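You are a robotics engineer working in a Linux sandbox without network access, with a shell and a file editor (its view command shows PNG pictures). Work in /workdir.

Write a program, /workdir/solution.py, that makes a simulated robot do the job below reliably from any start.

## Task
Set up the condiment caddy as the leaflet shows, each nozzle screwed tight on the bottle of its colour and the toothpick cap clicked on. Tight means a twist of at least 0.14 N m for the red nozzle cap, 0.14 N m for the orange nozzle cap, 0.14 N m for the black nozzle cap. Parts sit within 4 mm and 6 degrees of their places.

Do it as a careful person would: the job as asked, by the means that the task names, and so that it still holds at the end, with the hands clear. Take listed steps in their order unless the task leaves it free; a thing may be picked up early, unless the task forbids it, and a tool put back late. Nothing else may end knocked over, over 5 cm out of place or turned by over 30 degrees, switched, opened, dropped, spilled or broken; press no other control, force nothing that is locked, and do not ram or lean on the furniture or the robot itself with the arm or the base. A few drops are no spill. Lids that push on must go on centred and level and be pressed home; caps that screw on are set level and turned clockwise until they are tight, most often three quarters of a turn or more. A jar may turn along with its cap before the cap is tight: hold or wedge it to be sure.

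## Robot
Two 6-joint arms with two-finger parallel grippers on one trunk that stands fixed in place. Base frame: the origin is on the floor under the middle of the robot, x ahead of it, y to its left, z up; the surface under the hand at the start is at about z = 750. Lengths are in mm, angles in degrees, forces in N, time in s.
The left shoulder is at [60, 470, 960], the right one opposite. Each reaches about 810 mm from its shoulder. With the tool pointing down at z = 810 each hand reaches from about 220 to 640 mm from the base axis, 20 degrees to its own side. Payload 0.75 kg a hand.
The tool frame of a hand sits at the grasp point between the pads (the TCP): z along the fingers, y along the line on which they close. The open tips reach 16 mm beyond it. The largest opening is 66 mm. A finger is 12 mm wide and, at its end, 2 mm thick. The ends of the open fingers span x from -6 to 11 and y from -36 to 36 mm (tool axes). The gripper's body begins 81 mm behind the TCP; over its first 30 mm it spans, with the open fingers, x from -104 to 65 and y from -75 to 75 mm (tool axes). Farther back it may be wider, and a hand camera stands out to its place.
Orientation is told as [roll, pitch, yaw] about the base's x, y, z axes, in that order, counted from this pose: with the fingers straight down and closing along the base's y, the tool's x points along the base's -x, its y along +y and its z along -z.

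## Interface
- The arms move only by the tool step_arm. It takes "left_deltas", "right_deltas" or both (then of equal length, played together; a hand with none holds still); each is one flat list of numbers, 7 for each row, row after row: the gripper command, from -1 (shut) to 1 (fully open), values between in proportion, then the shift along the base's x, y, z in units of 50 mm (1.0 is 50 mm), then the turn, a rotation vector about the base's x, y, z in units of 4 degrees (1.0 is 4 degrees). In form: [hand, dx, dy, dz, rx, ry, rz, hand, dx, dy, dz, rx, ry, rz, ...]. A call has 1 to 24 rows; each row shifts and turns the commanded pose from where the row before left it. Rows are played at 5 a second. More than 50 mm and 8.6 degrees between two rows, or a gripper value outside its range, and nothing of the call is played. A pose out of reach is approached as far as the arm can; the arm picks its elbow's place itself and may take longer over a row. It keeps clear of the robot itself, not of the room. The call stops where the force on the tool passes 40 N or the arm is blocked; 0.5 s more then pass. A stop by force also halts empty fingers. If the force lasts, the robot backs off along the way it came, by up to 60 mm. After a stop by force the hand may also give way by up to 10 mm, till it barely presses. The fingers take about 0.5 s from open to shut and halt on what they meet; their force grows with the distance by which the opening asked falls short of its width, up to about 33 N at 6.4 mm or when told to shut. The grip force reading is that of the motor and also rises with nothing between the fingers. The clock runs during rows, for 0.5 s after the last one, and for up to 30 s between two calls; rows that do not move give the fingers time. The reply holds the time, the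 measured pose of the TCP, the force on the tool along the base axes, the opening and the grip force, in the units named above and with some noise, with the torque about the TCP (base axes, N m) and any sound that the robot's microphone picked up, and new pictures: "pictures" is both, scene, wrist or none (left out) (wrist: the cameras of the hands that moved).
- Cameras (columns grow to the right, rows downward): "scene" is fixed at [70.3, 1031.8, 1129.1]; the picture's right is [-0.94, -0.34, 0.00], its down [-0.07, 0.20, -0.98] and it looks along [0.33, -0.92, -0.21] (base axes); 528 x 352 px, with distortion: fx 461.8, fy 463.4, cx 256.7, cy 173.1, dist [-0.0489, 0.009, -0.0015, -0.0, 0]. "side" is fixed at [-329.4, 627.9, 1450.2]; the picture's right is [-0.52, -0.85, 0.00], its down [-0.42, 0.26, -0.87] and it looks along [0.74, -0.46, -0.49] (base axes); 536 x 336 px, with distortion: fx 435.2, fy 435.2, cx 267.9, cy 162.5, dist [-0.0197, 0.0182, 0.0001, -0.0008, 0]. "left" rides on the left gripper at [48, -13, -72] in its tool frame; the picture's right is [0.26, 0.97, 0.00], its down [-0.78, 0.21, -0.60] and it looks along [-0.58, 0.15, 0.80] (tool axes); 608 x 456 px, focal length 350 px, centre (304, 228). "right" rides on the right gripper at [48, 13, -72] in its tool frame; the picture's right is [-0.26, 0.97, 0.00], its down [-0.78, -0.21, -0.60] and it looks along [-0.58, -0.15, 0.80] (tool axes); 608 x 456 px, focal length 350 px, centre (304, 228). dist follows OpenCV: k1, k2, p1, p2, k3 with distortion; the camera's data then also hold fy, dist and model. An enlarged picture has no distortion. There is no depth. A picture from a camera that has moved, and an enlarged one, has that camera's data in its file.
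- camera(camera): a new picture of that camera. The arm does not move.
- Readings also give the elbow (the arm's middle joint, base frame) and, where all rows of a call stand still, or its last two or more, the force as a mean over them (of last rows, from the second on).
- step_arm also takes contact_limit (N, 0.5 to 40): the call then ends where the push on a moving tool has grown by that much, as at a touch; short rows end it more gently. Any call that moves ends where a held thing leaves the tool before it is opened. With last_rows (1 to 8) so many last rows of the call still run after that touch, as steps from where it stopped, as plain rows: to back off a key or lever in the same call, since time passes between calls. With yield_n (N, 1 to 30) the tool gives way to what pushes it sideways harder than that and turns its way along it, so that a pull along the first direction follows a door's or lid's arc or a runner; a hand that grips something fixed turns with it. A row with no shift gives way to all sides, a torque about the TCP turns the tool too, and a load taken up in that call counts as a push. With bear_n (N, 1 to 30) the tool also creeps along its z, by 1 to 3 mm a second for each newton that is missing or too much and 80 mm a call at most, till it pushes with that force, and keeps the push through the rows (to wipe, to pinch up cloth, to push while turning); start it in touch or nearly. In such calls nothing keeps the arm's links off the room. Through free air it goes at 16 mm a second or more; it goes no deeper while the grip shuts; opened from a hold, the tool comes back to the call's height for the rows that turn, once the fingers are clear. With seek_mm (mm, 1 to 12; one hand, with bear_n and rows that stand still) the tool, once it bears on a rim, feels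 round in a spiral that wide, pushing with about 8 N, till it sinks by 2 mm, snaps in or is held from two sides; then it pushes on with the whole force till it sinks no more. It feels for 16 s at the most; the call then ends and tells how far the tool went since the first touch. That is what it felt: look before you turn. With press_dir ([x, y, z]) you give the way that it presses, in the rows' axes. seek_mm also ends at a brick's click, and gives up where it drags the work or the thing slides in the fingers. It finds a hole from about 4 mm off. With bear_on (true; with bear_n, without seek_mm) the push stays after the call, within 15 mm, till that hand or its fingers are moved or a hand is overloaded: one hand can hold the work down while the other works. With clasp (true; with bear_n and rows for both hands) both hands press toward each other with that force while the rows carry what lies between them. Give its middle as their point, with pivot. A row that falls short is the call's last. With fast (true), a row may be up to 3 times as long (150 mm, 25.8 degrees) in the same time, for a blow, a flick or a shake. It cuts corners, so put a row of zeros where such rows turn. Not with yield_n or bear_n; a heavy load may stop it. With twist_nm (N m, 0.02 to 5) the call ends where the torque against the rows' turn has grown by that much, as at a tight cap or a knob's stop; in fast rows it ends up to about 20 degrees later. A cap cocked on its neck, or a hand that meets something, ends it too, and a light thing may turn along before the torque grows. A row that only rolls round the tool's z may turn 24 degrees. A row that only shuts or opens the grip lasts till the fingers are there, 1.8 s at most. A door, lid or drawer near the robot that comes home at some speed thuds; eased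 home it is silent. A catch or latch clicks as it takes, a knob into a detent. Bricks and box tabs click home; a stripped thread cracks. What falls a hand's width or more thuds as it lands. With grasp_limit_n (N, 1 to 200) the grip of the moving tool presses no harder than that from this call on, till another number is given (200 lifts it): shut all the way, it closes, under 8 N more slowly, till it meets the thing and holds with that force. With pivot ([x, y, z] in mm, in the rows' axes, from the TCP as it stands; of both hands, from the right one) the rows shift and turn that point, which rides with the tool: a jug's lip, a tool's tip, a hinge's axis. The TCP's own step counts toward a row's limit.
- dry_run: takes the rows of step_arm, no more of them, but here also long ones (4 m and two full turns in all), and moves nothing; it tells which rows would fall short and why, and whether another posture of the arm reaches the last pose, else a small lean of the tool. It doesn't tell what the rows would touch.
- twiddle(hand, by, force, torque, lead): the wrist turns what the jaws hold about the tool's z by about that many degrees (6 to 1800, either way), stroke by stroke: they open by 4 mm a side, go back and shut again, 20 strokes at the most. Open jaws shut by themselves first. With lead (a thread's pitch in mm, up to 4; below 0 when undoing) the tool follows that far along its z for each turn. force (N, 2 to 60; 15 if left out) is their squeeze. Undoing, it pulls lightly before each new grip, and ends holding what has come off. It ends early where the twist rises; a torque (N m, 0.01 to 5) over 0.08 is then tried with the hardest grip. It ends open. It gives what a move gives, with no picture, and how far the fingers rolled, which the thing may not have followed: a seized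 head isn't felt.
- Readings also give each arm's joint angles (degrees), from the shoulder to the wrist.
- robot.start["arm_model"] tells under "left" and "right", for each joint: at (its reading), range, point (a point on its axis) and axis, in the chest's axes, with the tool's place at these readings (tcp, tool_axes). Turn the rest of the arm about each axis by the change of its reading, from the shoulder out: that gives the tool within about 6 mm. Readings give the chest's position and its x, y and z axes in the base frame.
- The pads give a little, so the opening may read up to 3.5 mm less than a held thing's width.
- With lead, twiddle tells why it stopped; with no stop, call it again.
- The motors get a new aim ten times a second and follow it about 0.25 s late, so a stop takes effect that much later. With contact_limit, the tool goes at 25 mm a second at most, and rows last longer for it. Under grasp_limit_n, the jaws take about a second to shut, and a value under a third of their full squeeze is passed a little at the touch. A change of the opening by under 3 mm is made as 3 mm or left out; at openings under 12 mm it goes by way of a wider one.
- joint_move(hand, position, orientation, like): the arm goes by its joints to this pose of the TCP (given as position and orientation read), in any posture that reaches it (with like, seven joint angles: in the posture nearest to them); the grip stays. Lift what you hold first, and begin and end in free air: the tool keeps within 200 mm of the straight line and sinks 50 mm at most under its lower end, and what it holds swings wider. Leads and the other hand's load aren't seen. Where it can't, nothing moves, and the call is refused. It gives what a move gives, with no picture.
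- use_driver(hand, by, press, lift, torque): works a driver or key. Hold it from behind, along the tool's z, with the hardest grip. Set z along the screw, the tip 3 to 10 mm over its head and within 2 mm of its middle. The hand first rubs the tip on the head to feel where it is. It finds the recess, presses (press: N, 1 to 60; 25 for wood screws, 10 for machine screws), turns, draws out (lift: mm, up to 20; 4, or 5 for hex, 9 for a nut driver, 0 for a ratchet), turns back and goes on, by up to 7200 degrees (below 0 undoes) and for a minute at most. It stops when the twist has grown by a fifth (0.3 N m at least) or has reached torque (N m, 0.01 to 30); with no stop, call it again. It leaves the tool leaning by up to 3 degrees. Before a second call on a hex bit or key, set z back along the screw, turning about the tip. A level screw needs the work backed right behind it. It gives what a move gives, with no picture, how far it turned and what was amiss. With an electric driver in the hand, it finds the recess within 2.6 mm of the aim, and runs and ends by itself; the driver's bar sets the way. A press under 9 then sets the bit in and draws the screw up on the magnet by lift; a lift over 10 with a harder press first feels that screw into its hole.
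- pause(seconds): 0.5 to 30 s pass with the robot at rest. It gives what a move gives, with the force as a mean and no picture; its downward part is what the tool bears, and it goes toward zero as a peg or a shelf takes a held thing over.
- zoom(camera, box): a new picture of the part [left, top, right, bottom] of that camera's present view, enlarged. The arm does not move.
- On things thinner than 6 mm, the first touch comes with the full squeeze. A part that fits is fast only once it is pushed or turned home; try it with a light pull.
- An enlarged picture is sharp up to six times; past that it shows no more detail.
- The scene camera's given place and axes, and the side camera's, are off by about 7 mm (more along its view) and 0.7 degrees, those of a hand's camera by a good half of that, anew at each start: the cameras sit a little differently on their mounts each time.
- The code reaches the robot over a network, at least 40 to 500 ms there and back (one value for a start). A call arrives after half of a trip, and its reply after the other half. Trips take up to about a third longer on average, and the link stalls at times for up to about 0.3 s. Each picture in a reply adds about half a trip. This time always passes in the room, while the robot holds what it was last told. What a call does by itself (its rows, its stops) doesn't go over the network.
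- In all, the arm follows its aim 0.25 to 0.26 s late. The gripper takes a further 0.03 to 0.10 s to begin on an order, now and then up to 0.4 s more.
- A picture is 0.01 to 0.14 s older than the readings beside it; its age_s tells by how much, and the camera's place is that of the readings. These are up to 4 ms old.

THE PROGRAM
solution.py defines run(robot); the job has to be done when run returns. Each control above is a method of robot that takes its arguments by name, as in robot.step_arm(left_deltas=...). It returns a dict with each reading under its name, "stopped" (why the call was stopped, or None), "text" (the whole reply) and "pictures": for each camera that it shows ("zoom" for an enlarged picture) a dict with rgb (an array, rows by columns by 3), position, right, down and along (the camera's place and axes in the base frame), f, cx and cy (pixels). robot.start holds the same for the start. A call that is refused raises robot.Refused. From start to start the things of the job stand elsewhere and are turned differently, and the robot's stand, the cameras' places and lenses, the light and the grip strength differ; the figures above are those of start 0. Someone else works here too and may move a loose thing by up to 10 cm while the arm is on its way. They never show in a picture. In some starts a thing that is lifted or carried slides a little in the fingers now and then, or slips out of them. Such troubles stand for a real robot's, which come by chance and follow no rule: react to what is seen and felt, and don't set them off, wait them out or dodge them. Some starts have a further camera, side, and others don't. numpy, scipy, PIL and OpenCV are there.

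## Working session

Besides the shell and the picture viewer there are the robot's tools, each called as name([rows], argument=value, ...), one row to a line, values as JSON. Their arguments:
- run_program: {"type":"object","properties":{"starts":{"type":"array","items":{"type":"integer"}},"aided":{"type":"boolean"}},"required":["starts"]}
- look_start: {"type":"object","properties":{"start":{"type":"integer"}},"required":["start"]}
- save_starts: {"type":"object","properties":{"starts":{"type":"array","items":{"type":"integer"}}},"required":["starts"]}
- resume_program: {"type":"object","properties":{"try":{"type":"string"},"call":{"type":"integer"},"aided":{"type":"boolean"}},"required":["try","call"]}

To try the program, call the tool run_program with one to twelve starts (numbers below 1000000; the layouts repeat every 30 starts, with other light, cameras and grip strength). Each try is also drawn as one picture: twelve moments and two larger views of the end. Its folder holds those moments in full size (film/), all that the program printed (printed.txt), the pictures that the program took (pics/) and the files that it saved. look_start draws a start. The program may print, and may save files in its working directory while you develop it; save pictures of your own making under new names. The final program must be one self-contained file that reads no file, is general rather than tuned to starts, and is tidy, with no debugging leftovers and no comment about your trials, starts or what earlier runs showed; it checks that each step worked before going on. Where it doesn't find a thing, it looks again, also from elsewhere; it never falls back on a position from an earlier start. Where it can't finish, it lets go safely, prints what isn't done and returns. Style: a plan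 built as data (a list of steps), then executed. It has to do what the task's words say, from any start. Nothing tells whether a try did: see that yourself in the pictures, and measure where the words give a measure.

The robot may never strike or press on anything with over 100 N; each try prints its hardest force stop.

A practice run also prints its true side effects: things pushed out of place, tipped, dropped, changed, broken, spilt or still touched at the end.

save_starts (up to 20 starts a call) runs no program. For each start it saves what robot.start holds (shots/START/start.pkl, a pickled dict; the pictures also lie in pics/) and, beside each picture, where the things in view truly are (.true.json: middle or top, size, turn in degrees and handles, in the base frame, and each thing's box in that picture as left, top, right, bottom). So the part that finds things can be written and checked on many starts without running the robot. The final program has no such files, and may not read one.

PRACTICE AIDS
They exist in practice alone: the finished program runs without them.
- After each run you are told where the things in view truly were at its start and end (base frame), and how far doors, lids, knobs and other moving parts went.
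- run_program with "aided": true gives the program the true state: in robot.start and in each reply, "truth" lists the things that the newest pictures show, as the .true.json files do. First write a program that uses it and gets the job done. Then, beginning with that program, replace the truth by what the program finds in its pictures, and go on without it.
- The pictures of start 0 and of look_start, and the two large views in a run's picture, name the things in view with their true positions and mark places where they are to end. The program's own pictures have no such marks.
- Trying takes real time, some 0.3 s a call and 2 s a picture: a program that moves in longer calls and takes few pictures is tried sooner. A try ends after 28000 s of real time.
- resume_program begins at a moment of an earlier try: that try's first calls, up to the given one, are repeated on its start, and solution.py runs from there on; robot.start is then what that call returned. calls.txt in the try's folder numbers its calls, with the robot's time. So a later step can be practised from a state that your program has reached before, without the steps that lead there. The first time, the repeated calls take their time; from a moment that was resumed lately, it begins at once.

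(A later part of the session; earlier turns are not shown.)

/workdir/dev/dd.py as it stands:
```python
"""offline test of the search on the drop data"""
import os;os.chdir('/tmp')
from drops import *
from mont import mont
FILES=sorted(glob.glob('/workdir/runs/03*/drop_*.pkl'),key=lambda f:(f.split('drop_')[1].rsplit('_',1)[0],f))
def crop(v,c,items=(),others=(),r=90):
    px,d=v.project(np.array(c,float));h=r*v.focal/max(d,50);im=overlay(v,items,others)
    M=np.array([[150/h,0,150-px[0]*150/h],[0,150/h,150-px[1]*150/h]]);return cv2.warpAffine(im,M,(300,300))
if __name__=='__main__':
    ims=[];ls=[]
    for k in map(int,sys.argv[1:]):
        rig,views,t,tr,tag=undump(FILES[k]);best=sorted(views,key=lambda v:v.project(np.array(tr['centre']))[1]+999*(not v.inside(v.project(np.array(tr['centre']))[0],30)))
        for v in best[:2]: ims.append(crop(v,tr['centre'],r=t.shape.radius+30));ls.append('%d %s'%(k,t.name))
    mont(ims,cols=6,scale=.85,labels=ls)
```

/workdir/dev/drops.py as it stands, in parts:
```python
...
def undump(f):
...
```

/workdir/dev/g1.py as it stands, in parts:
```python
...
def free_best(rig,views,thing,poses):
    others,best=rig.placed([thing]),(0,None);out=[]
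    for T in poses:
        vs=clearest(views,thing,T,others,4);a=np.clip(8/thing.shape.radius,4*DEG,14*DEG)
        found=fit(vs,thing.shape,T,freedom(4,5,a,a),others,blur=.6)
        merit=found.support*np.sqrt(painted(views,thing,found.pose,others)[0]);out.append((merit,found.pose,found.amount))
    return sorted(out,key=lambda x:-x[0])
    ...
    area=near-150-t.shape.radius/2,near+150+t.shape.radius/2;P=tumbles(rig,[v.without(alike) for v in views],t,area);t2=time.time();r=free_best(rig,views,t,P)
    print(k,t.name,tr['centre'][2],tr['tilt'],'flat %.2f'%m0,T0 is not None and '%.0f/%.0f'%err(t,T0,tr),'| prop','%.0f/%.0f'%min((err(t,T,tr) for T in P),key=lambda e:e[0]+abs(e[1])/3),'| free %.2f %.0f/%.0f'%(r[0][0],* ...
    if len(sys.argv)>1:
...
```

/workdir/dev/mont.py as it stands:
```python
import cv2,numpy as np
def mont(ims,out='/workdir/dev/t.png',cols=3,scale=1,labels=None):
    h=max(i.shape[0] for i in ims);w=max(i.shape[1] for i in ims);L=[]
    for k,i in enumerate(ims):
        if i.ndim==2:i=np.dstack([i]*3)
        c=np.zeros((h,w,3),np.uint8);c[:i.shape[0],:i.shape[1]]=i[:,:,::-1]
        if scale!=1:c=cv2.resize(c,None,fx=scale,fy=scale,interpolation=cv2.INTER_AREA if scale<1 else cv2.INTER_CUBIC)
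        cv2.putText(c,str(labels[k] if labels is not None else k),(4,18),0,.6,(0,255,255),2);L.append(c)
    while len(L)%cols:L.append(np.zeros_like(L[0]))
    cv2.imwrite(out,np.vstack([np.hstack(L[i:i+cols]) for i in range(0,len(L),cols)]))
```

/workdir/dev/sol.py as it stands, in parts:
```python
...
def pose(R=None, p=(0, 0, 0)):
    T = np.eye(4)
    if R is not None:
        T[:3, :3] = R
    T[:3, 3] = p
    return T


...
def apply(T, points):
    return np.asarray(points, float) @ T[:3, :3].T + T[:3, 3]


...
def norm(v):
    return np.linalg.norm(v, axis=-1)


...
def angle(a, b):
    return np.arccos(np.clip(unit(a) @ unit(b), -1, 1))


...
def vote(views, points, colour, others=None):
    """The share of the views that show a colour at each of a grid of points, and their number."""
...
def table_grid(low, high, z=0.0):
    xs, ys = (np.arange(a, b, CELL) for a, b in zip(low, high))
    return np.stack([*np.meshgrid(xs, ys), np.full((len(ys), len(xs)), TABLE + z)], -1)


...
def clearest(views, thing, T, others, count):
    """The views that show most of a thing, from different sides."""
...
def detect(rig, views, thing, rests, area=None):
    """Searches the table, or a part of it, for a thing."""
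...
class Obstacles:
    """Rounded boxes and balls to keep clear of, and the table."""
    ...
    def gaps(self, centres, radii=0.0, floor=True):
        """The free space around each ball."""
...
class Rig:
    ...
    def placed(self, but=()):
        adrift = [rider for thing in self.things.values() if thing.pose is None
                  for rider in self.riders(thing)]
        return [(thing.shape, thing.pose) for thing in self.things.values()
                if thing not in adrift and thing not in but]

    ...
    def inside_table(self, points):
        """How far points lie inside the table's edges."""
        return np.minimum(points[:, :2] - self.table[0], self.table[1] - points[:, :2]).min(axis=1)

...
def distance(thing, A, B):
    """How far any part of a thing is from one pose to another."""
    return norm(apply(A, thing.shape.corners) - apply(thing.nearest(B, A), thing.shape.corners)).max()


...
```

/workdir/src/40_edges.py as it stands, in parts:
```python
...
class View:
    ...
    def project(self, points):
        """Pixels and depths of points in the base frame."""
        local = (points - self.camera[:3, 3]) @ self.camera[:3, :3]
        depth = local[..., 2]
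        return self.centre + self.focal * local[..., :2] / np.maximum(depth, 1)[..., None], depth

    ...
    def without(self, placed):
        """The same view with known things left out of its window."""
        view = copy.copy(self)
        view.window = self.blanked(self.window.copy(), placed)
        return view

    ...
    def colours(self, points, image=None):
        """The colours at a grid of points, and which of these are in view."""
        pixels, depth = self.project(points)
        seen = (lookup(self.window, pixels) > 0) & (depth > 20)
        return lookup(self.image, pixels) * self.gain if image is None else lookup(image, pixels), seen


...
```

run_program(starts=[1,6,8,11,12,13,15,18], aided=true)

```text
start 1: the program ran to its end; ended at 375 s after 172 calls; force stops 0; side effects: none; picture: runs/034_start1/film.png
truly, at the start (base frame, mm): condiment caddy middle [469.0, -65.0, 767.0], turned -86.0 degrees; handle board middle [473.0, 223.0, 813.0], turned -66.0 degrees; table number middle [428.0, 202.0, 793.0], turned -66.0 degrees; chilli sauce bottle middle [674.0, 263.0, 810.0], turned 64.0 degrees; tomato sauce bottle middle [270.0, 92.0, 810.0], turned -28.0 degrees; soy sauce bottle middle [607.0, -42.0, 810.0], turned 118.0 degrees; relish pot middle [317.0, -232.0, 776.0], turned 100.0 degrees; pot lid middle [396.0, -394.0, 763.0], turned -166.0 degrees; chopstick cup middle [653.0, -405.0, 795.0], turned 86.0 degrees; chopstick bundle middle [325.0, -58.0, 763.0], turned 178.0 degrees; toothpick jar middle [572.0, -283.0, 781.0], turned 99.0 degrees; tissue box middle [440.0, -297.0, 781.0], turned -57.0 degrees; red nozzle cap middle [333.0, 353.0, 762.0], turned 166.0 degrees; orange nozzle cap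 middle [310.0, 185.0, 762.0], turned -90.0 degrees; black nozzle cap middle [597.0, 355.0, 762.0], turned 164.0 degrees; toothpick jar cap middle [315.0, -395.0, 757.0], turned -164.0 degrees
truly, at the end (base frame, mm): condiment caddy middle [469.0, -65.0, 767.0], turned -86.0 degrees; handle board middle [471.0, 222.0, 813.0], turned -66.0 degrees; table number middle [417.0, 123.0, 752.0], turned 84.0 degrees; chilli sauce bottle middle [674.0, 263.0, 810.0], turned 64.0 degrees; tomato sauce bottle middle [270.0, 92.0, 810.0], turned -28.0 degrees; soy sauce bottle middle [607.0, -42.0, 810.0], turned 118.0 degrees; relish pot middle [317.0, -232.0, 776.0], turned 100.0 degrees; pot lid middle [425.0, -173.0, 797.0], turned -113.0 degrees; chopstick cup middle [653.0, -405.0, 795.0], turned 86.0 degrees; chopstick bundle middle [325.0, -58.0, 763.0], turned 178.0 degrees; toothpick jar middle [572.0, -283.0, 781.0], turned 99.0 degrees; tissue box middle [440.0, -297.0, 781.0], turned -57.0 degrees; red nozzle cap middle [333.0, 353.0, 762.0], turned 166.0 degrees; orange nozzle cap middle [310.0, 185.0, 762.0], turned -90.0 degrees; black nozzle cap middle [597.0, 355.0, 762.0], turned 164.0 degrees; toothpick jar cap middle [315.0, -395.0, 757.0], turned -164.0 degrees
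172 calls 375 s sim 570 s real 49 s cpu

start 6: the program ran to its end; ended at 280 s after 134 calls; force stops 0; side effects: none; picture: runs/034_start6/film.png
truly, at the start (base frame, mm): condiment caddy middle [460.0, -237.0, 767.0], turned 1.0 degrees; handle board middle [639.0, 140.0, 813.0], turned -78.0 degrees; table number middle [590.0, 129.0, 793.0], turned -78.0 degrees; chilli sauce bottle middle [249.0, 229.0, 810.0], turned 25.0 degrees; tomato sauce bottle middle [530.0, -92.0, 810.0], turned -39.0 degrees; soy sauce bottle middle [577.0, -6.0, 810.0], turned 124.0 degrees; relish pot middle [507.0, -497.0, 776.0], turned 44.0 degrees; pot lid middle [256.0, -180.0, 763.0], turned 80.0 degrees; chopstick cup middle [270.0, -357.0, 795.0], turned -65.0 degrees; chopstick bundle middle [297.0, -4.0, 763.0], turned 163.0 degrees; toothpick jar middle [633.0, -406.0, 781.0], turned 152.0 degrees; tissue box middle [249.0, -461.0, 781.0], turned -137.0 degrees; red nozzle cap middle [501.0, 139.0, 762.0], turned -18.0 degrees; orange nozzle cap middle [570.0, 268.0, 762.0], turned 25.0 degrees; black nozzle cap middle [403.0, 281.0, 762.0], turned -13.0 degrees; toothpick jar cap middle [425.0, -103.0, 757.0], turned 131.0 degrees
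truly, at the end (base frame, mm): condiment caddy middle [460.0, -237.0, 767.0], turned 1.0 degrees; handle board middle [637.0, 137.0, 813.0], turned -78.0 degrees; table number middle [587.0, 130.0, 793.0], turned -78.0 degrees; chilli sauce bottle middle [249.0, 229.0, 810.0], turned 25.0 degrees; tomato sauce bottle middle [530.0, -92.0, 810.0], turned -39.0 degrees; soy sauce bottle middle [577.0, -6.0, 810.0], turned 124.0 degrees; relish pot middle [493.0, -427.0, 777.0], turned 0.0 degrees; pot lid middle [256.0, -180.0, 763.0], turned 80.0 degrees; chopstick cup middle [270.0, -357.0, 795.0], turned -65.0 degrees; chopstick bundle middle [297.0, -4.0, 763.0], turned 163.0 degrees; toothpick jar middle [633.0, -406.0, 781.0], turned 152.0 degrees; tissue box middle [249.0, -461.0, 781.0], turned -137.0 degrees; red nozzle cap middle [501.0, 139.0, 762.0], turned -18.0 degrees; orange nozzle cap middle [570.0, 268.0, 762.0], turned 25.0 degrees; black nozzle cap middle [403.0, 281.0, 762.0], turned -13.0 degrees; toothpick jar cap middle [425.0, -103.0, 757.0], turned 131.0 degrees
134 calls 280 s sim 525 s real 79 s cpu

start 8: the program ran to its end; ended at 324 s after 135 calls; force stops 0; side effects: none; picture: runs/034_start8/film.png
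truly, at the start (base frame, mm): condiment caddy middle [429.0, -99.0, 767.0], turned -93.0 degrees; handle board middle [515.0, 234.0, 813.0], turned -112.0 degrees; table number middle [469.0, 252.0, 793.0], turned -112.0 degrees; chilli sauce bottle middle [650.0, 124.0, 810.0], turned 47.0 degrees; tomato sauce bottle middle [334.0, 249.0, 810.0], turned -59.0 degrees; soy sauce bottle middle [250.0, 221.0, 810.0], turned -96.0 degrees; relish pot middle [455.0, -349.0, 776.0], turned -101.0 degrees; pot lid middle [351.0, -328.0, 763.0], turned -5.0 degrees; chopstick cup middle [259.0, -306.0, 795.0], turned -31.0 degrees; chopstick bundle middle [275.0, -126.0, 763.0], turned -173.0 degrees; toothpick jar middle [231.0, -436.0, 781.0], turned -46.0 degrees; tissue box middle [559.0, -446.0, 781.0], turned -101.0 degrees; red nozzle cap middle [326.0, 323.0, 762.0], turned -93.0 degrees; orange nozzle cap middle [364.0, 172.0, 762.0], turned 169.0 degrees; black nozzle cap middle [479.0, 92.0, 762.0], turned -169.0 degrees; toothpick jar cap middle [560.0, -228.0, 757.0], turned -133.0 degrees
truly, at the end (base frame, mm): condiment caddy middle [429.0, -99.0, 767.0], turned -93.0 degrees; handle board middle [514.0, 235.0, 813.0], turned -112.0 degrees; table number middle [416.0, 220.0, 755.0], turned -173.0 degrees; chilli sauce bottle middle [650.0, 124.0, 810.0], turned 47.0 degrees; tomato sauce bottle middle [334.0, 249.0, 810.0], turned -60.0 degrees; soy sauce bottle middle [250.0, 221.0, 810.0], turned -96.0 degrees; relish pot middle [455.0, -349.0, 776.0], turned -101.0 degrees; pot lid middle [351.0, -328.0, 763.0], turned -5.0 degrees; chopstick cup middle [259.0, -306.0, 795.0], turned -31.0 degrees; chopstick bundle middle [275.0, -126.0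, 763.0], turned -173.0 degrees; toothpick jar middle [231.0, -436.0, 781.0], turned -46.0 degrees; tissue box middle [559.0, -446.0, 781.0], turned -101.0 degrees; red nozzle cap middle [326.0, 323.0, 762.0], turned -93.0 degrees; orange nozzle cap middle [364.0, 172.0, 762.0], turned 169.0 degrees; black nozzle cap middle [384.0, -121.0, 781.0], turned -111.0 degrees; toothpick jar cap middle [560.0, -228.0, 757.0], turned -133.0 degrees
135 calls 323 s sim 536 s real 60 s cpu

start 11: the program ran to its end; ended at 247 s after 106 calls; force stops 0; side effects: none; picture: runs/034_start11/film.png
truly, at the start (base frame, mm): condiment caddy middle [504.0, -15.0, 767.0], turned 89.0 degrees; handle board middle [551.0, 251.0, 813.0], turned -102.0 degrees; table number middle [502.0, 261.0, 793.0], turned -102.0 degrees; chilli sauce bottle middle [639.0, 137.0, 810.0], turned -164.0 degrees; tomato sauce bottle middle [385.0, 216.0, 810.0], turned -27.0 degrees; soy sauce bottle middle [344.0, 87.0, 810.0], turned 135.0 degrees; relish pot middle [349.0, -35.0, 776.0], turned -64.0 degrees; pot lid middle [557.0, -340.0, 763.0], turned -49.0 degrees; chopstick cup middle [364.0, -271.0, 795.0], turned 45.0 degrees; chopstick bundle middle [251.0, -9.0, 763.0], turned 168.0 degrees; toothpick jar middle [237.0, -399.0, 781.0], turned -43.0 degrees; tissue box middle [346.0, -188.0, 781.0], turned 157.0 degrees; red nozzle cap middle [349.0, 307.0, 762.0], turned 110.0 degrees; orange nozzle cap middle [304.0, 220.0, 762.0], turned 99.0 degrees; black nozzle cap middle [424.0, 360.0, 762.0], turned 53.0 degrees; toothpick jar cap middle [460.0, -239.0, 757.0], turned -11.0 degrees
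truly, at the end (base frame, mm): condiment caddy middle [504.0, -15.0, 767.0], turned 89.0 degrees; handle board middle [551.0, 251.0, 813.0], turned -102.0 degrees; table number middle [502.0, 261.0, 793.0], turned -102.0 degrees; chilli sauce bottle middle [639.0, 137.0, 810.0], turned -164.0 degrees; tomato sauce bottle middle [385.0, 216.0, 810.0], turned -27.0 degrees; soy sauce bottle middle [344.0, 87.0, 810.0], turned 135.0 degrees; relish pot middle [349.0, -35.0, 776.0], turned -64.0 degrees; pot lid middle [458.0, -105.0, 781.0], turned -56.0 degrees; chopstick cup middle [364.0, -271.0, 795.0], turned 45.0 degrees; chopstick bundle middle [251.0, -9.0, 763.0], turned 168.0 degrees; toothpick jar middle [237.0, -399.0, 781.0], turned -43.0 degrees; tissue box middle [346.0, -188.0, 781.0], turned 157.0 degrees; red nozzle cap middle [349.0, 307.0, 762.0], turned 110.0 degrees; orange nozzle cap middle [304.0, 220.0, 762.0], turned 99.0 degrees; black nozzle cap middle [424.0, 360.0, 762.0], turned 53.0 degrees; toothpick jar cap middle [460.0, -239.0, 757.0], turned -11.0 degrees
106 calls 246 s sim 476 s real 62 s cpu

start 12: the program ran to its end; ended at 298 s after 139 calls; force stops 0; side effects: none; picture: runs/034_start12/film.png
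truly, at the start (base frame, mm): condiment caddy middle [497.0, -47.0, 767.0], turned 1.0 degrees; handle board middle [640.0, 284.0, 813.0], turned -88.0 degrees; table number middle [590.0, 283.0, 793.0], turned -88.0 degrees; chilli sauce bottle middle [311.0, 119.0, 810.0], turned -47.0 degrees; tomato sauce bottle middle [411.0, 382.0, 810.0], turned 132.0 degrees; soy sauce bottle middle [623.0, 97.0, 810.0], turned 135.0 degrees; relish pot middle [463.0, -402.0, 776.0], turned 170.0 degrees; pot lid middle [431.0, -183.0, 763.0], turned -15.0 degrees; chopstick cup middle [553.0, -296.0, 795.0], turned -39.0 degrees; chopstick bundle middle [309.0, -30.0, 763.0], turned -172.0 degrees; toothpick jar middle [426.0, -299.0, 781.0], turned 70.0 degrees; tissue box middle [355.0, -401.0, 781.0], turned 9.0 degrees; red nozzle cap middle [290.0, 208.0, 762.0], turned 95.0 degrees; orange nozzle cap middle [469.0, 289.0, 762.0], turned -62.0 degrees; black nozzle cap middle [425.0, 92.0, 762.0], turned 144.0 degrees; toothpick jar cap middle [299.0, -181.0, 757.0], turned 28.0 degrees
truly, at the end (base frame, mm): condiment caddy middle [497.0, -47.0, 767.0], turned 1.0 degrees; handle board middle [636.0, 284.0, 813.0], turned -88.0 degrees; table number middle [586.0, 282.0, 793.0], turned -89.0 degrees; chilli sauce bottle middle [311.0, 119.0, 810.0], turned -47.0 degrees; tomato sauce bottle middle [411.0, 382.0, 810.0], turned 132.0 degrees; soy sauce bottle middle [623.0, 97.0, 810.0], turned 135.0 degrees; relish pot middle [463.0, -402.0, 776.0], turned 170.0 degrees; pot lid middle [470.0, -266.0, 763.0], turned -14.0 degrees; chopstick cup middle [553.0, -296.0, 795.0], turned -39.0 degrees; chopstick bundle middle [309.0, -30.0, 763.0], turned -172.0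 degrees; toothpick jar middle [426.0, -299.0, 781.0], turned 70.0 degrees; tissue box middle [355.0, -401.0, 781.0], turned 9.0 degrees; red nozzle cap middle [290.0, 208.0, 762.0], turned 95.0 degrees; orange nozzle cap middle [469.0, 289.0, 762.0], turned -62.0 degrees; black nozzle cap middle [425.0, 92.0, 762.0], turned 144.0 degrees; toothpick jar cap middle [299.0, -181.0, 757.0], turned 28.0 degrees
139 calls 298 s sim 521 s real 64 s cpu

start 13: the program ran to its end; ended at 368 s after 172 calls; force stops 0; side effects: none; picture: runs/034_start13/film.png
truly, at the start (base frame, mm): condiment caddy middle [547.0, -69.0, 767.0], turned 67.0 degrees; handle board middle [679.0, 198.0, 813.0], turned -69.0 degrees; table number middle [633.0, 180.0, 793.0], turned -69.0 degrees; chilli sauce bottle middle [516.0, 182.0, 810.0], turned 89.0 degrees; tomato sauce bottle middle [502.0, 270.0, 810.0], turned -61.0 degrees; soy sauce bottle middle [471.0, 355.0, 810.0], turned -21.0 degrees; relish pot middle [688.0, -281.0, 776.0], turned 93.0 degrees; pot lid middle [556.0, -285.0, 763.0], turned -137.0 degrees; chopstick cup middle [460.0, -416.0, 795.0], turned -15.0 degrees; chopstick bundle middle [350.0, -147.0, 763.0], turned -168.0 degrees; toothpick jar middle [680.0, -369.0, 781.0], turned 60.0 degrees; tissue box middle [373.0, -390.0, 781.0], turned -148.0 degrees; red nozzle cap middle [416.0, 227.0, 762.0], turned 159.0 degrees; orange nozzle cap middle [372.0, 25.0, 762.0], turned -89.0 degrees; black nozzle cap middle [456.0, 151.0, 762.0], turned -76.0 degrees; toothpick jar cap middle [427.0, -263.0, 757.0], turned 100.0 degrees
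truly, at the end (base frame, mm): condiment caddy middle [547.0, -69.0, 767.0], turned 67.0 degrees; handle board middle [662.0, 164.0, 824.0], turned -70.0 degrees; table number middle [498.0, -22.0, 819.0], turned -80.0 degrees; chilli sauce bottle middle [516.0, 182.0, 810.0], turned 89.0 degrees; tomato sauce bottle middle [502.0, 270.0, 810.0], turned -61.0 degrees; soy sauce bottle middle [471.0, 355.0, 810.0], turned -21.0 degrees; relish pot middle [688.0, -281.0, 776.0], turned 93.0 degrees; pot lid middle [556.0, -285.0, 763.0], turned -137.0 degrees; chopstick cup middle [460.0, -416.0, 795.0], turned -15.0 degrees; chopstick bundle middle [350.0, -147.0, 763.0], turned -168.0 degrees; toothpick jar middle [680.0, -369.0, 781.0], turned 60.0 degrees; tissue box middle [373.0, -390.0, 781.0], turned -148.0 degrees; red nozzle cap middle [416.0, 227.0, 762.0], turned 159.0 degrees; orange nozzle cap middle [372.0, 25.0, 762.0], turned -89.0 degrees; black nozzle cap middle [546.0, -43.0, 793.0], turned -53.0 degrees; toothpick jar cap middle [427.0, -263.0, 757.0], turned 100.0 degrees
172 calls 368 s sim 628 s real 79 s cpu

start 15: the program ran to its end; ended at 370 s after 166 calls; force stops 0; side effects: none; picture: runs/034_start15/film.png
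truly, at the start (base frame, mm): condiment caddy middle [453.0, 32.0, 767.0], turned 2.0 degrees; handle board middle [615.0, 284.0, 813.0], turned -61.0 degrees; table number middle [572.0, 259.0, 793.0], turned -61.0 degrees; chilli sauce bottle middle [643.0, 125.0, 810.0], turned 121.0 degrees; tomato sauce bottle middle [421.0, 181.0, 810.0], turned -75.0 degrees; soy sauce bottle middle [407.0, -104.0, 810.0], turned -77.0 degrees; relish pot middle [539.0, -305.0, 776.0], turned 162.0 degrees; pot lid middle [451.0, -311.0, 763.0], turned 27.0 degrees; chopstick cup middle [547.0, -100.0, 795.0], turned -13.0 degrees; chopstick bundle middle [272.0, -26.0, 763.0], turned 179.0 degrees; toothpick jar middle [498.0, -189.0, 781.0], turned 79.0 degrees; tissue box middle [352.0, -283.0, 781.0], turned 164.0 degrees; red nozzle cap middle [364.0, 271.0, 762.0], turned -16.0 degrees; orange nozzle cap middle [390.0, 373.0, 762.0], turned 57.0 degrees; black nozzle cap middle [273.0, 234.0, 762.0], turned -157.0 degrees; toothpick jar cap middle [274.0, -384.0, 757.0], turned 50.0 degrees
truly, at the end (base frame, mm): condiment caddy middle [453.0, 32.0, 767.0], turned 2.0 degrees; handle board middle [587.0, 282.0, 825.0], turned -46.0 degrees; table number middle [572.0, 256.0, 793.0], turned -61.0 degrees; chilli sauce bottle middle [643.0, 125.0, 810.0], turned 121.0 degrees; tomato sauce bottle middle [421.0, 181.0, 810.0], turned -75.0 degrees; soy sauce bottle middle [407.0, -104.0, 810.0], turned -77.0 degrees; relish pot middle [539.0, -305.0, 776.0], turned 162.0 degrees; pot lid middle [451.0, -311.0, 763.0], turned 27.0 degrees; chopstick cup middle [396.0, -28.0, 829.0], turned -39.0 degrees; chopstick bundle middle [272.0, -26.0, 763.0], turned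 179.0 degrees; toothpick jar middle [498.0, -189.0, 781.0], turned 79.0 degrees; tissue box middle [352.0, -283.0, 781.0], turned 164.0 degrees; red nozzle cap middle [364.0, 271.0, 762.0], turned -16.0 degrees; orange nozzle cap middle [390.0, 373.0, 762.0], turned 57.0 degrees; black nozzle cap middle [273.0, 234.0, 762.0], turned -157.0 degrees; toothpick jar cap middle [274.0, -384.0, 757.0], turned 50.0 degrees
166 calls 370 s sim 654 s real 81 s cpu

start 18: the program ran to its end; ended at 306 s after 134 calls; force stops 0; side effects: none; picture: runs/034_start18/film.png
truly, at the start (base frame, mm): condiment caddy middle [409.0, -12.0, 767.0], turned -93.0 degrees; handle board middle [532.0, 204.0, 813.0], turned -95.0 degrees; table number middle [482.0, 208.0, 793.0], turned -95.0 degrees; chilli sauce bottle middle [628.0, 173.0, 810.0], turned -25.0 degrees; tomato sauce bottle middle [262.0, 319.0, 810.0], turned 138.0 degrees; soy sauce bottle middle [424.0, 337.0, 810.0], turned 177.0 degrees; relish pot middle [445.0, -277.0, 776.0], turned 84.0 degrees; pot lid middle [338.0, -324.0, 763.0], turned 115.0 degrees; chopstick cup middle [597.0, -45.0, 795.0], turned -63.0 degrees; chopstick bundle middle [270.0, -19.0, 763.0], turned -180.0 degrees; toothpick jar middle [431.0, -405.0, 781.0], turned 101.0 degrees; tissue box middle [561.0, -424.0, 781.0], turned 112.0 degrees; red nozzle cap middle [265.0, 393.0, 762.0], turned -128.0 degrees; orange nozzle cap middle [423.0, 409.0, 762.0], turned 177.0 degrees; black nozzle cap middle [340.0, 164.0, 762.0], turned 6.0 degrees; toothpick jar cap middle [571.0, -214.0, 757.0], turned -2.0 degrees
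truly, at the end (base frame, mm): condiment caddy middle [409.0, -12.0, 767.0], turned -93.0 degrees; handle board middle [495.0, 214.0, 777.0], turned -101.0 degrees; table number middle [454.0, 209.0, 791.0], turned -92.0 degrees; chilli sauce bottle middle [628.0, 173.0, 810.0], turned -25.0 degrees; tomato sauce bottle middle [262.0, 319.0, 810.0], turned 138.0 degrees; soy sauce bottle middle [424.0, 337.0, 810.0], turned 177.0 degrees; relish pot middle [445.0, -277.0, 776.0], turned 84.0 degrees; pot lid middle [380.0, -31.0, 797.0], turned 149.0 degrees; chopstick cup middle [597.0, -45.0, 795.0], turned -63.0 degrees; chopstick bundle middle [270.0, -19.0, 763.0], turned -180.0 degrees; toothpick jar middle [431.0, -405.0, 781.0], turned 101.0 degrees; tissue box middle [561.0, -424.0, 781.0], turned 112.0 degrees; red nozzle cap middle [265.0, 393.0, 762.0], turned -128.0 degrees; orange nozzle cap middle [423.0, 409.0, 762.0], turned 177.0 degrees; black nozzle cap middle [340.0, 164.0, 762.0], turned 6.0 degrees; toothpick jar cap middle [571.0, -214.0, 757.0], turned -2.0 degrees
134 calls 306 s sim 535 s real 73 s cpu
```

```bash
cd /workdir/runs; for d in 034_*; do echo == $d $(grep "LANDED\|TROUBLE\|Error\|DROPPED" $d/log.txt | sed 's/^ *[0-9]* *[0-9]* *//; s/LANDED //; s/\.0//g; s/DROPPED.*/D/; s/\(True\|False\) \[[^]]*\]//' | cut -c1-60 | tr '\n' '|'); done
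```

```text
== 034_start1 D|card [417, 123, 752] 90|D|handle [471, 222, 813] 0|D|lid [425, -173, 797] 0|
== 034_start11 D|lid [458, -105, 781] 35|
== 034_start12 D|card [589, 282, 793] 0|D|handle [636, 284, 813] 0|TROUBLE the lid is not where it should be|
== 034_start13 D|card [498, -22, 819] 0|D|handle [662, 164, 824] 12|D|black nozzle [546, -43, 793] 127|
== 034_start15 D|card [574, 257, 793] 6|D|handle [587, 282, 825] 0|D|cup [396, -28, 829] 0|
== 034_start18 D|handle [495, 214, 777] 91|D|lid [380, -31, 797] 0|
== 034_start6 D|handle [637, 137, 813] 0|D|pot [493, -427, 777] 90|
== 034_start8 D|card [416, 220, 755] 90|D|black nozzle [384, -121, 781] 67|
```

```bash
cd /workdir/dev; cat > g3.py <<'EOF'
from dd import *
F34=[f for f in FILES if '/034' in f]
def changes(view):
    old=view.earlier;P=view.camera[:3,3]+(view.camera[:3,:3]@np.array([[-.3,.3,.3,-.3],[-.3,-.3,.3,.3],[1,1,1,1]])).T*330
    H=cv2.getPerspectiveTransform(*(np.float32(v.project(P)[0]) for v in(old,view)))
    a=np.log(view.image+15);b=np.log(cv2.warpPerspective(old.image,H,tuple(view.size),borderMode=cv2.BORDER_REPLICATE)+15)
    b+=np.median(a-b,axis=(0,1))
    k=np.ones((3,3));d=a-np.clip(a,cv2.erode(b,k),cv2.dilate(b,k));d=norm(d-.6*d.mean(2,keepdims=True))
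    return d**2/(d**2+.05**2)
if __name__=='__main__':
    print([(k,f.split('drop_')[1][:-4]) for k,f in enumerate(F34)])
    ims=[]
    for k in map(int,sys.argv[1:]):
        rig,views,t,tr,tag=undump(F34[k]);vs=[v for v in views if v.earlier]
        for v in clearest(vs,t,pose(p=np.array(tr['centre'])-t.shape.middle),rig.placed([t]),2):
            ims+=[v.rgb,(changes(v)*255).astype('u1')]
    mont(ims,cols=4,scale=.6)
EOF
python3 g3.py 0 7 9 12
```

```text
[(0, 'black-nozzle_172'), (1, 'black-nozzle_135'), (2, 'card_98'), (3, 'card_95'), (4, 'card_97'), (5, 'card_96'), (6, 'card_96'), (7, 'cup_166'), (8, 'handle_134'), (9, 'handle_130'), (10, 'handle_133'), (11, 'handle_129'), (12, 'handle_96'), (13, 'handle_97'), (14, 'lid_172'), (15, 'lid_106'), (16, 'lid_134'), (17, 'pot_134')]
```

View /workdir/dev/t.png

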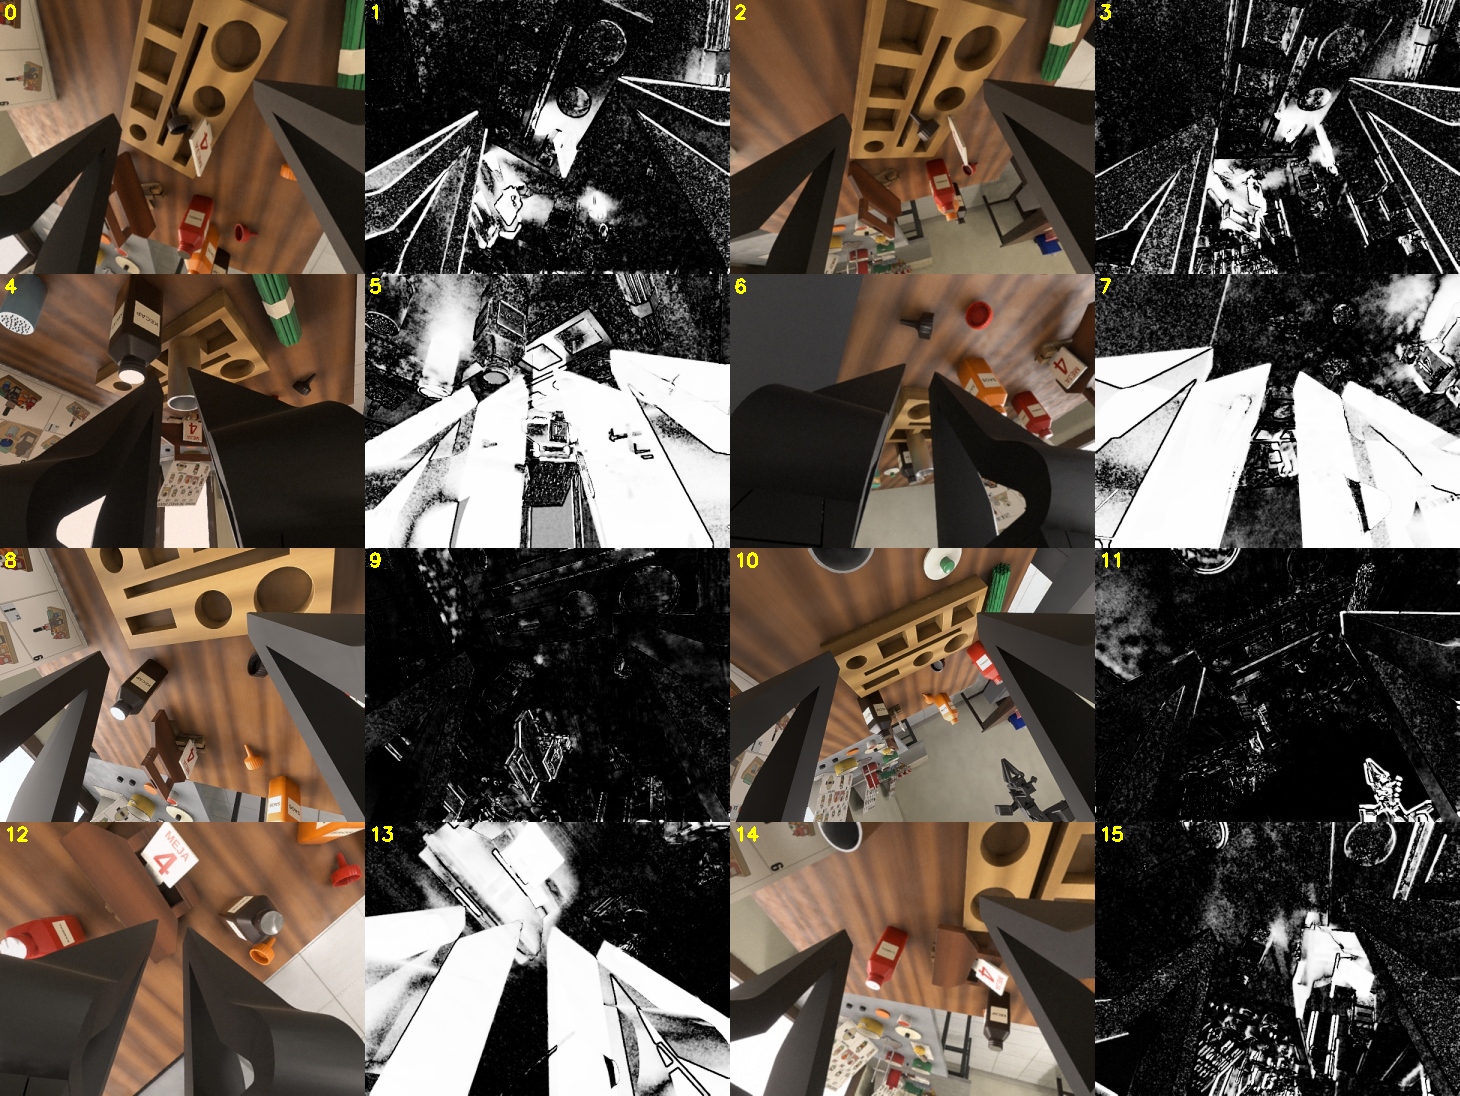

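```bash
cd /workdir/dev; cat > g4.py <<'EOF'
from g3 import *
from g1 import free_best
from scipy.ndimage import gaussian_filter as gf
def volumes(rig,views,thing,grid,colour):
    known = Obstacles([*rig.room.items(), *(item for item in rig.placed([thing]) if item[0] not in (CADDY,RACK))])
    alike=[(o.shape,o.pose) for o in rig.things.values() if o is not thing and o.pose is not None and colour in o.paint]
    moved=[(o.shape,T) for o,T0 in rig.first_places.items() if o.pose is None or distance(o,o.pose,T0)>6 for T in (T0,o.pose) if T is not None]
    cv=[v.without(alike) for v in views];ch=[]
    for v in views:
        if v.earlier:
            w=v.without(moved);w.window=w.window*v.earlier.window;ch.append((w,changes(v)))
    A,B=[],[]
    for z in np.arange(0,150,CELL):
        g=grid+z*UP;cells=g.reshape(-1,3)
        free=((rig.inside_table(cells) > -30) & (known.gaps(cells, floor=False) > -2)).reshape(g.shape[:2])
        s,c=vote(cv,g,colour);A.append(free*s*c/(c+1))
        tot=cnt=0
        for w,im in ch:
            x,seen=w.colours(g,im);tot=tot+seen*(1-x);cnt=cnt+seen
        B.append(free*np.exp(-tot)*(cnt+1)/(cnt+2))
    return np.array(A),np.array(B)
def tumbles(volume,thing,grid,count=10):
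    shape=thing.shape;volume=np.pad(volume,1)
    odds = np.maximum(gf(volume, 1) - gf(volume, shape.radius / 6), 0).ravel() ** 4 + 1e-12
    cloud = RANDOM.uniform(shape.low - 14, shape.high + 14, (3000, 3))
    out = np.min([(cloud @ planes[:, :3].T + planes[:, 3]).max(axis=1) for planes in shape.planes], axis=0)
    probes = np.vstack([cloud[out < 0][:60], cloud[abs(out - 10) < 4][:90]]) - shape.middle
    def score(middles, turns):
        cells = (middles[:, None] + probes @ turns.transpose(0, 2, 1) - grid[0, 0]) / CELL + 1.5
        z, y, x = (np.clip(cells[..., 2 - k], 0, size - 1).astype(int) for k, size in enumerate(volume.shape))
        return volume[z, y, x][:, :60].mean(axis=1) - HALO * volume[z, y, x][:, 60:].mean(axis=1)
    cells = np.unravel_index(RANDOM.choice(len(odds), 6000, p=odds / odds.sum()), volume.shape)
    middles, turns = grid[0, 0] + CELL * (np.transpose(cells[::-1]) - 1), Rotation.random(6000, 0).as_matrix()
    for step in 0.8 ** np.arange(14):
        best = np.argsort(-score(middles, turns))[:80] if step == 1 else (
            score(middles, turns).reshape(80, -1).argmax(axis=1) + 30 * np.arange(80))
        change = step * RANDOM.normal(size=(2400, 6)) * (np.arange(2400) % 30 > 0)[:, None]
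        middles = middles[best].repeat(30, axis=0) + change[:, :3] * shape.radius / 6
        turns = Rotation.from_rotvec(0.4 * change[:, 3:]).as_matrix() @ turns[best].repeat(30, axis=0)
    middles,turns=middles[::30],turns[::30];chosen=[]
    for k in np.argsort(-score(middles,turns)):
        T=pose(turns[k],middles[k]-turns[k]@shape.middle)
        if len(chosen)<count and all(distance(thing,T,P)>0.3*shape.radius for P in chosen): chosen.append(T)
    return chosen
HALO=.7
def err(t,T,tr):
    return norm(apply(T,t.shape.middle*UP)-apply(RIG.fix,tr['centre'])),angle(T[:3,2],UP)/DEG-tr['tilt']
if __name__=='__main__':
  for k in map(int,sys.argv[1:]):
    rig,views,t,tr,tag=undump(F34[k]);RIG=rig;colour={'pot':'pale'}.get(t.name,next(iter(t.paint)))
    near=apply(t.last_seen,t.shape.middle)[:2];area=near-130-t.shape.radius/2,near+130+t.shape.radius/2;grid=table_grid(*area)
    m0,T0=detect(rig,views,t,(*t.rests,*t.falls),area);A,B=volumes(rig,views,t,grid,colour);out=[]
    for V in(A,B,B*(A+.1)):
        P=tumbles(V,t,grid);r=free_best(rig,views,t,P)
        out.append('%.0f/%.0f'%min((err(t,T,tr) for T in P),key=lambda e:e[0]+abs(e[1])/3)+' > %.2f %.0f/%.0f'%(r[0][0],*err(t,r[0][1],tr)))
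    print(k,t.name,tr['centre'][2],tr['tilt'],'flat %.2f'%m0,T0 is not None and '%.0f/%.0f'%err(t,T0,tr),'|',' | '.join(out),flush=True)
EOF
export OMP_NUM_THREADS=1; (python3 g4.py $(seq 0 8) > /tmp/a.txt 2>&1)& python3 g4.py $(seq 9 17) > /tmp/b.txt 2>&1; wait; cat /tmp/a.txt /tmp/b.txt
```

```text
0 black nozzle 793.0 127 flat 0.04 122/-11 | 12/-21 > 0.14 19/-6 | 16/6 > 0.38 1/-0 | 2/-7 > 0.39 1/-0
1 black nozzle 781.0 67 flat 0.06 153/49 | 2/8 > 0.23 17/67 | 15/15 > 0.21 16/-1 | 16/-8 > 0.33 23/37
2 card 752.0 90 flat 0.53 0/0 | 1/-2 > 0.52 1/1 | 4/1 > 0.52 1/1 | 3/1 > 0.52 10/-0
3 card 793.0 0 flat 0.49 1/0 | 36/98 > 0.26 169/99 | 6/8 > 0.52 1/0 | 3/14 > 0.52 1/0
4 card 819.0 0 flat 0.10 155/0 | 170/85 > 0.17 185/89 | 5/20 > 0.50 1/0 | 2/3 > 0.53 1/0
5 card 793.0 6 flat 0.13 97/-6 | 16/151 > 0.18 126/87 | 4/6 > 0.54 2/-0 | 3/7 > 0.54 2/-0
6 card 755.0 90 flat 0.37 3/0 | 7/-4 > 0.56 1/-1 | 17/3 > 0.19 13/0 | 14/-7 > 0.23 25/-9
7 cup 829.0 0 flat 0.05 121/90 | 47/58 > 0.15 52/102 | 171/42 > 0.08 176/63 | 35/42 > 0.11 58/73
8 handle 813.0 0 flat 0.52 1/0 | 7/11 > 0.52 1/0 | 11/6 > 0.52 1/0 | 8/4 > 0.52 1/0
9 handle 813.0 0 flat 0.40 0/0 | 28/55 > 0.12 55/51 | 10/2 > 0.41 1/0 | 16/14 > 0.28 6/4
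10 handle 824.0 12 flat 0.12 26/-12 | 8/4 > 0.43 1/-0 | 37/10 > 0.09 33/17 | 10/-1 > 0.41 0/0
11 handle 825.0 0 flat 0.13 12/0 | 16/18 > 0.16 14/11 | 55/20 > 0.07 56/25 | 41/16 > 0.07 38/20
12 handle 777.0 91 flat 0.03 33/-1 | 52/41 > 0.04 73/-45 | 26/-1 > 0.03 22/18 | 15/-4 > 0.08 77/-34
13 handle 813.0 0 flat 0.41 1/0 | 12/100 > 0.15 15/101 | 4/8 > 0.42 1/0 | 18/9 > 0.42 1/0
14 lid 797.0 0 flat 0.01 102/0 | 8/19 > 0.75 0/0 | 6/14 > 0.75 0/0 | 10/21 > 0.76 0/0
15 lid 781.0 35 flat 0.00 False | 14/-30 > 0.25 5/-18 | 9/-6 > 0.24 5/-18 | 22/33 > 0.10 17/58
16 lid 797.0 0 flat 0.00 False | 21/87 > 0.32 10/178 | 7/17 > 0.70 2/1 | 22/90 > 0.30 11/179
17 pot 777.0 90 flat 0.10 9/0 | 2/7 > 0.56 0/0 | 8/-1 > 0.54 0/0 | 3/0 > 0.56 0/0
```

```bash
cd /workdir/dev; cat > g5.py <<'EOF'
from g4 import *
import g4
def new_edges(view):
    old=view.earlier;P=view.camera[:3,3]+(view.camera[:3,:3]@np.array([[-.3,.3,.3,-.3],[-.3,-.3,.3,.3],[1,1,1,1]])).T*330
    H=cv2.getPerspectiveTransform(*(np.float32(v.project(P)[0]) for v in(old,view)))
    def g(im):
        a=np.log(im+30);a=cv2.GaussianBlur(a,(0,0),.8);return norm(cv2.morphologyEx(a,cv2.MORPH_GRADIENT,np.ones((3,3))))
    a,b=g(view.image),g(cv2.warpPerspective(old.image,H,tuple(view.size),borderMode=cv2.BORDER_REPLICATE))
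    a=cv2.morphologyEx(a,cv2.MORPH_TOPHAT,np.ones((7,7)));b=cv2.morphologyEx(b,cv2.MORPH_TOPHAT,np.ones((7,7)))
    d=np.maximum(a-1.2*cv2.dilate(b,np.ones((5,5))),0);e=d**2/(d**2+.04**2)
    return cv2.GaussianBlur(cv2.dilate(e,np.ones((5,5))),(0,0),2)
ims=[]
for k in map(int,sys.argv[1:]):
    rig,views,t,tr,tag=undump(F34[k]);vs=[v for v in views if v.earlier]
    for v in clearest(vs,t,pose(p=np.array(tr['centre'])-t.shape.middle),rig.placed([t]),4):
        ims+=[v.rgb,(new_edges(v)*255).astype('u1')]
mont(ims,cols=4,scale=.6)
EOF
python3 g5.py 11 12
```

```text
(no output)
```

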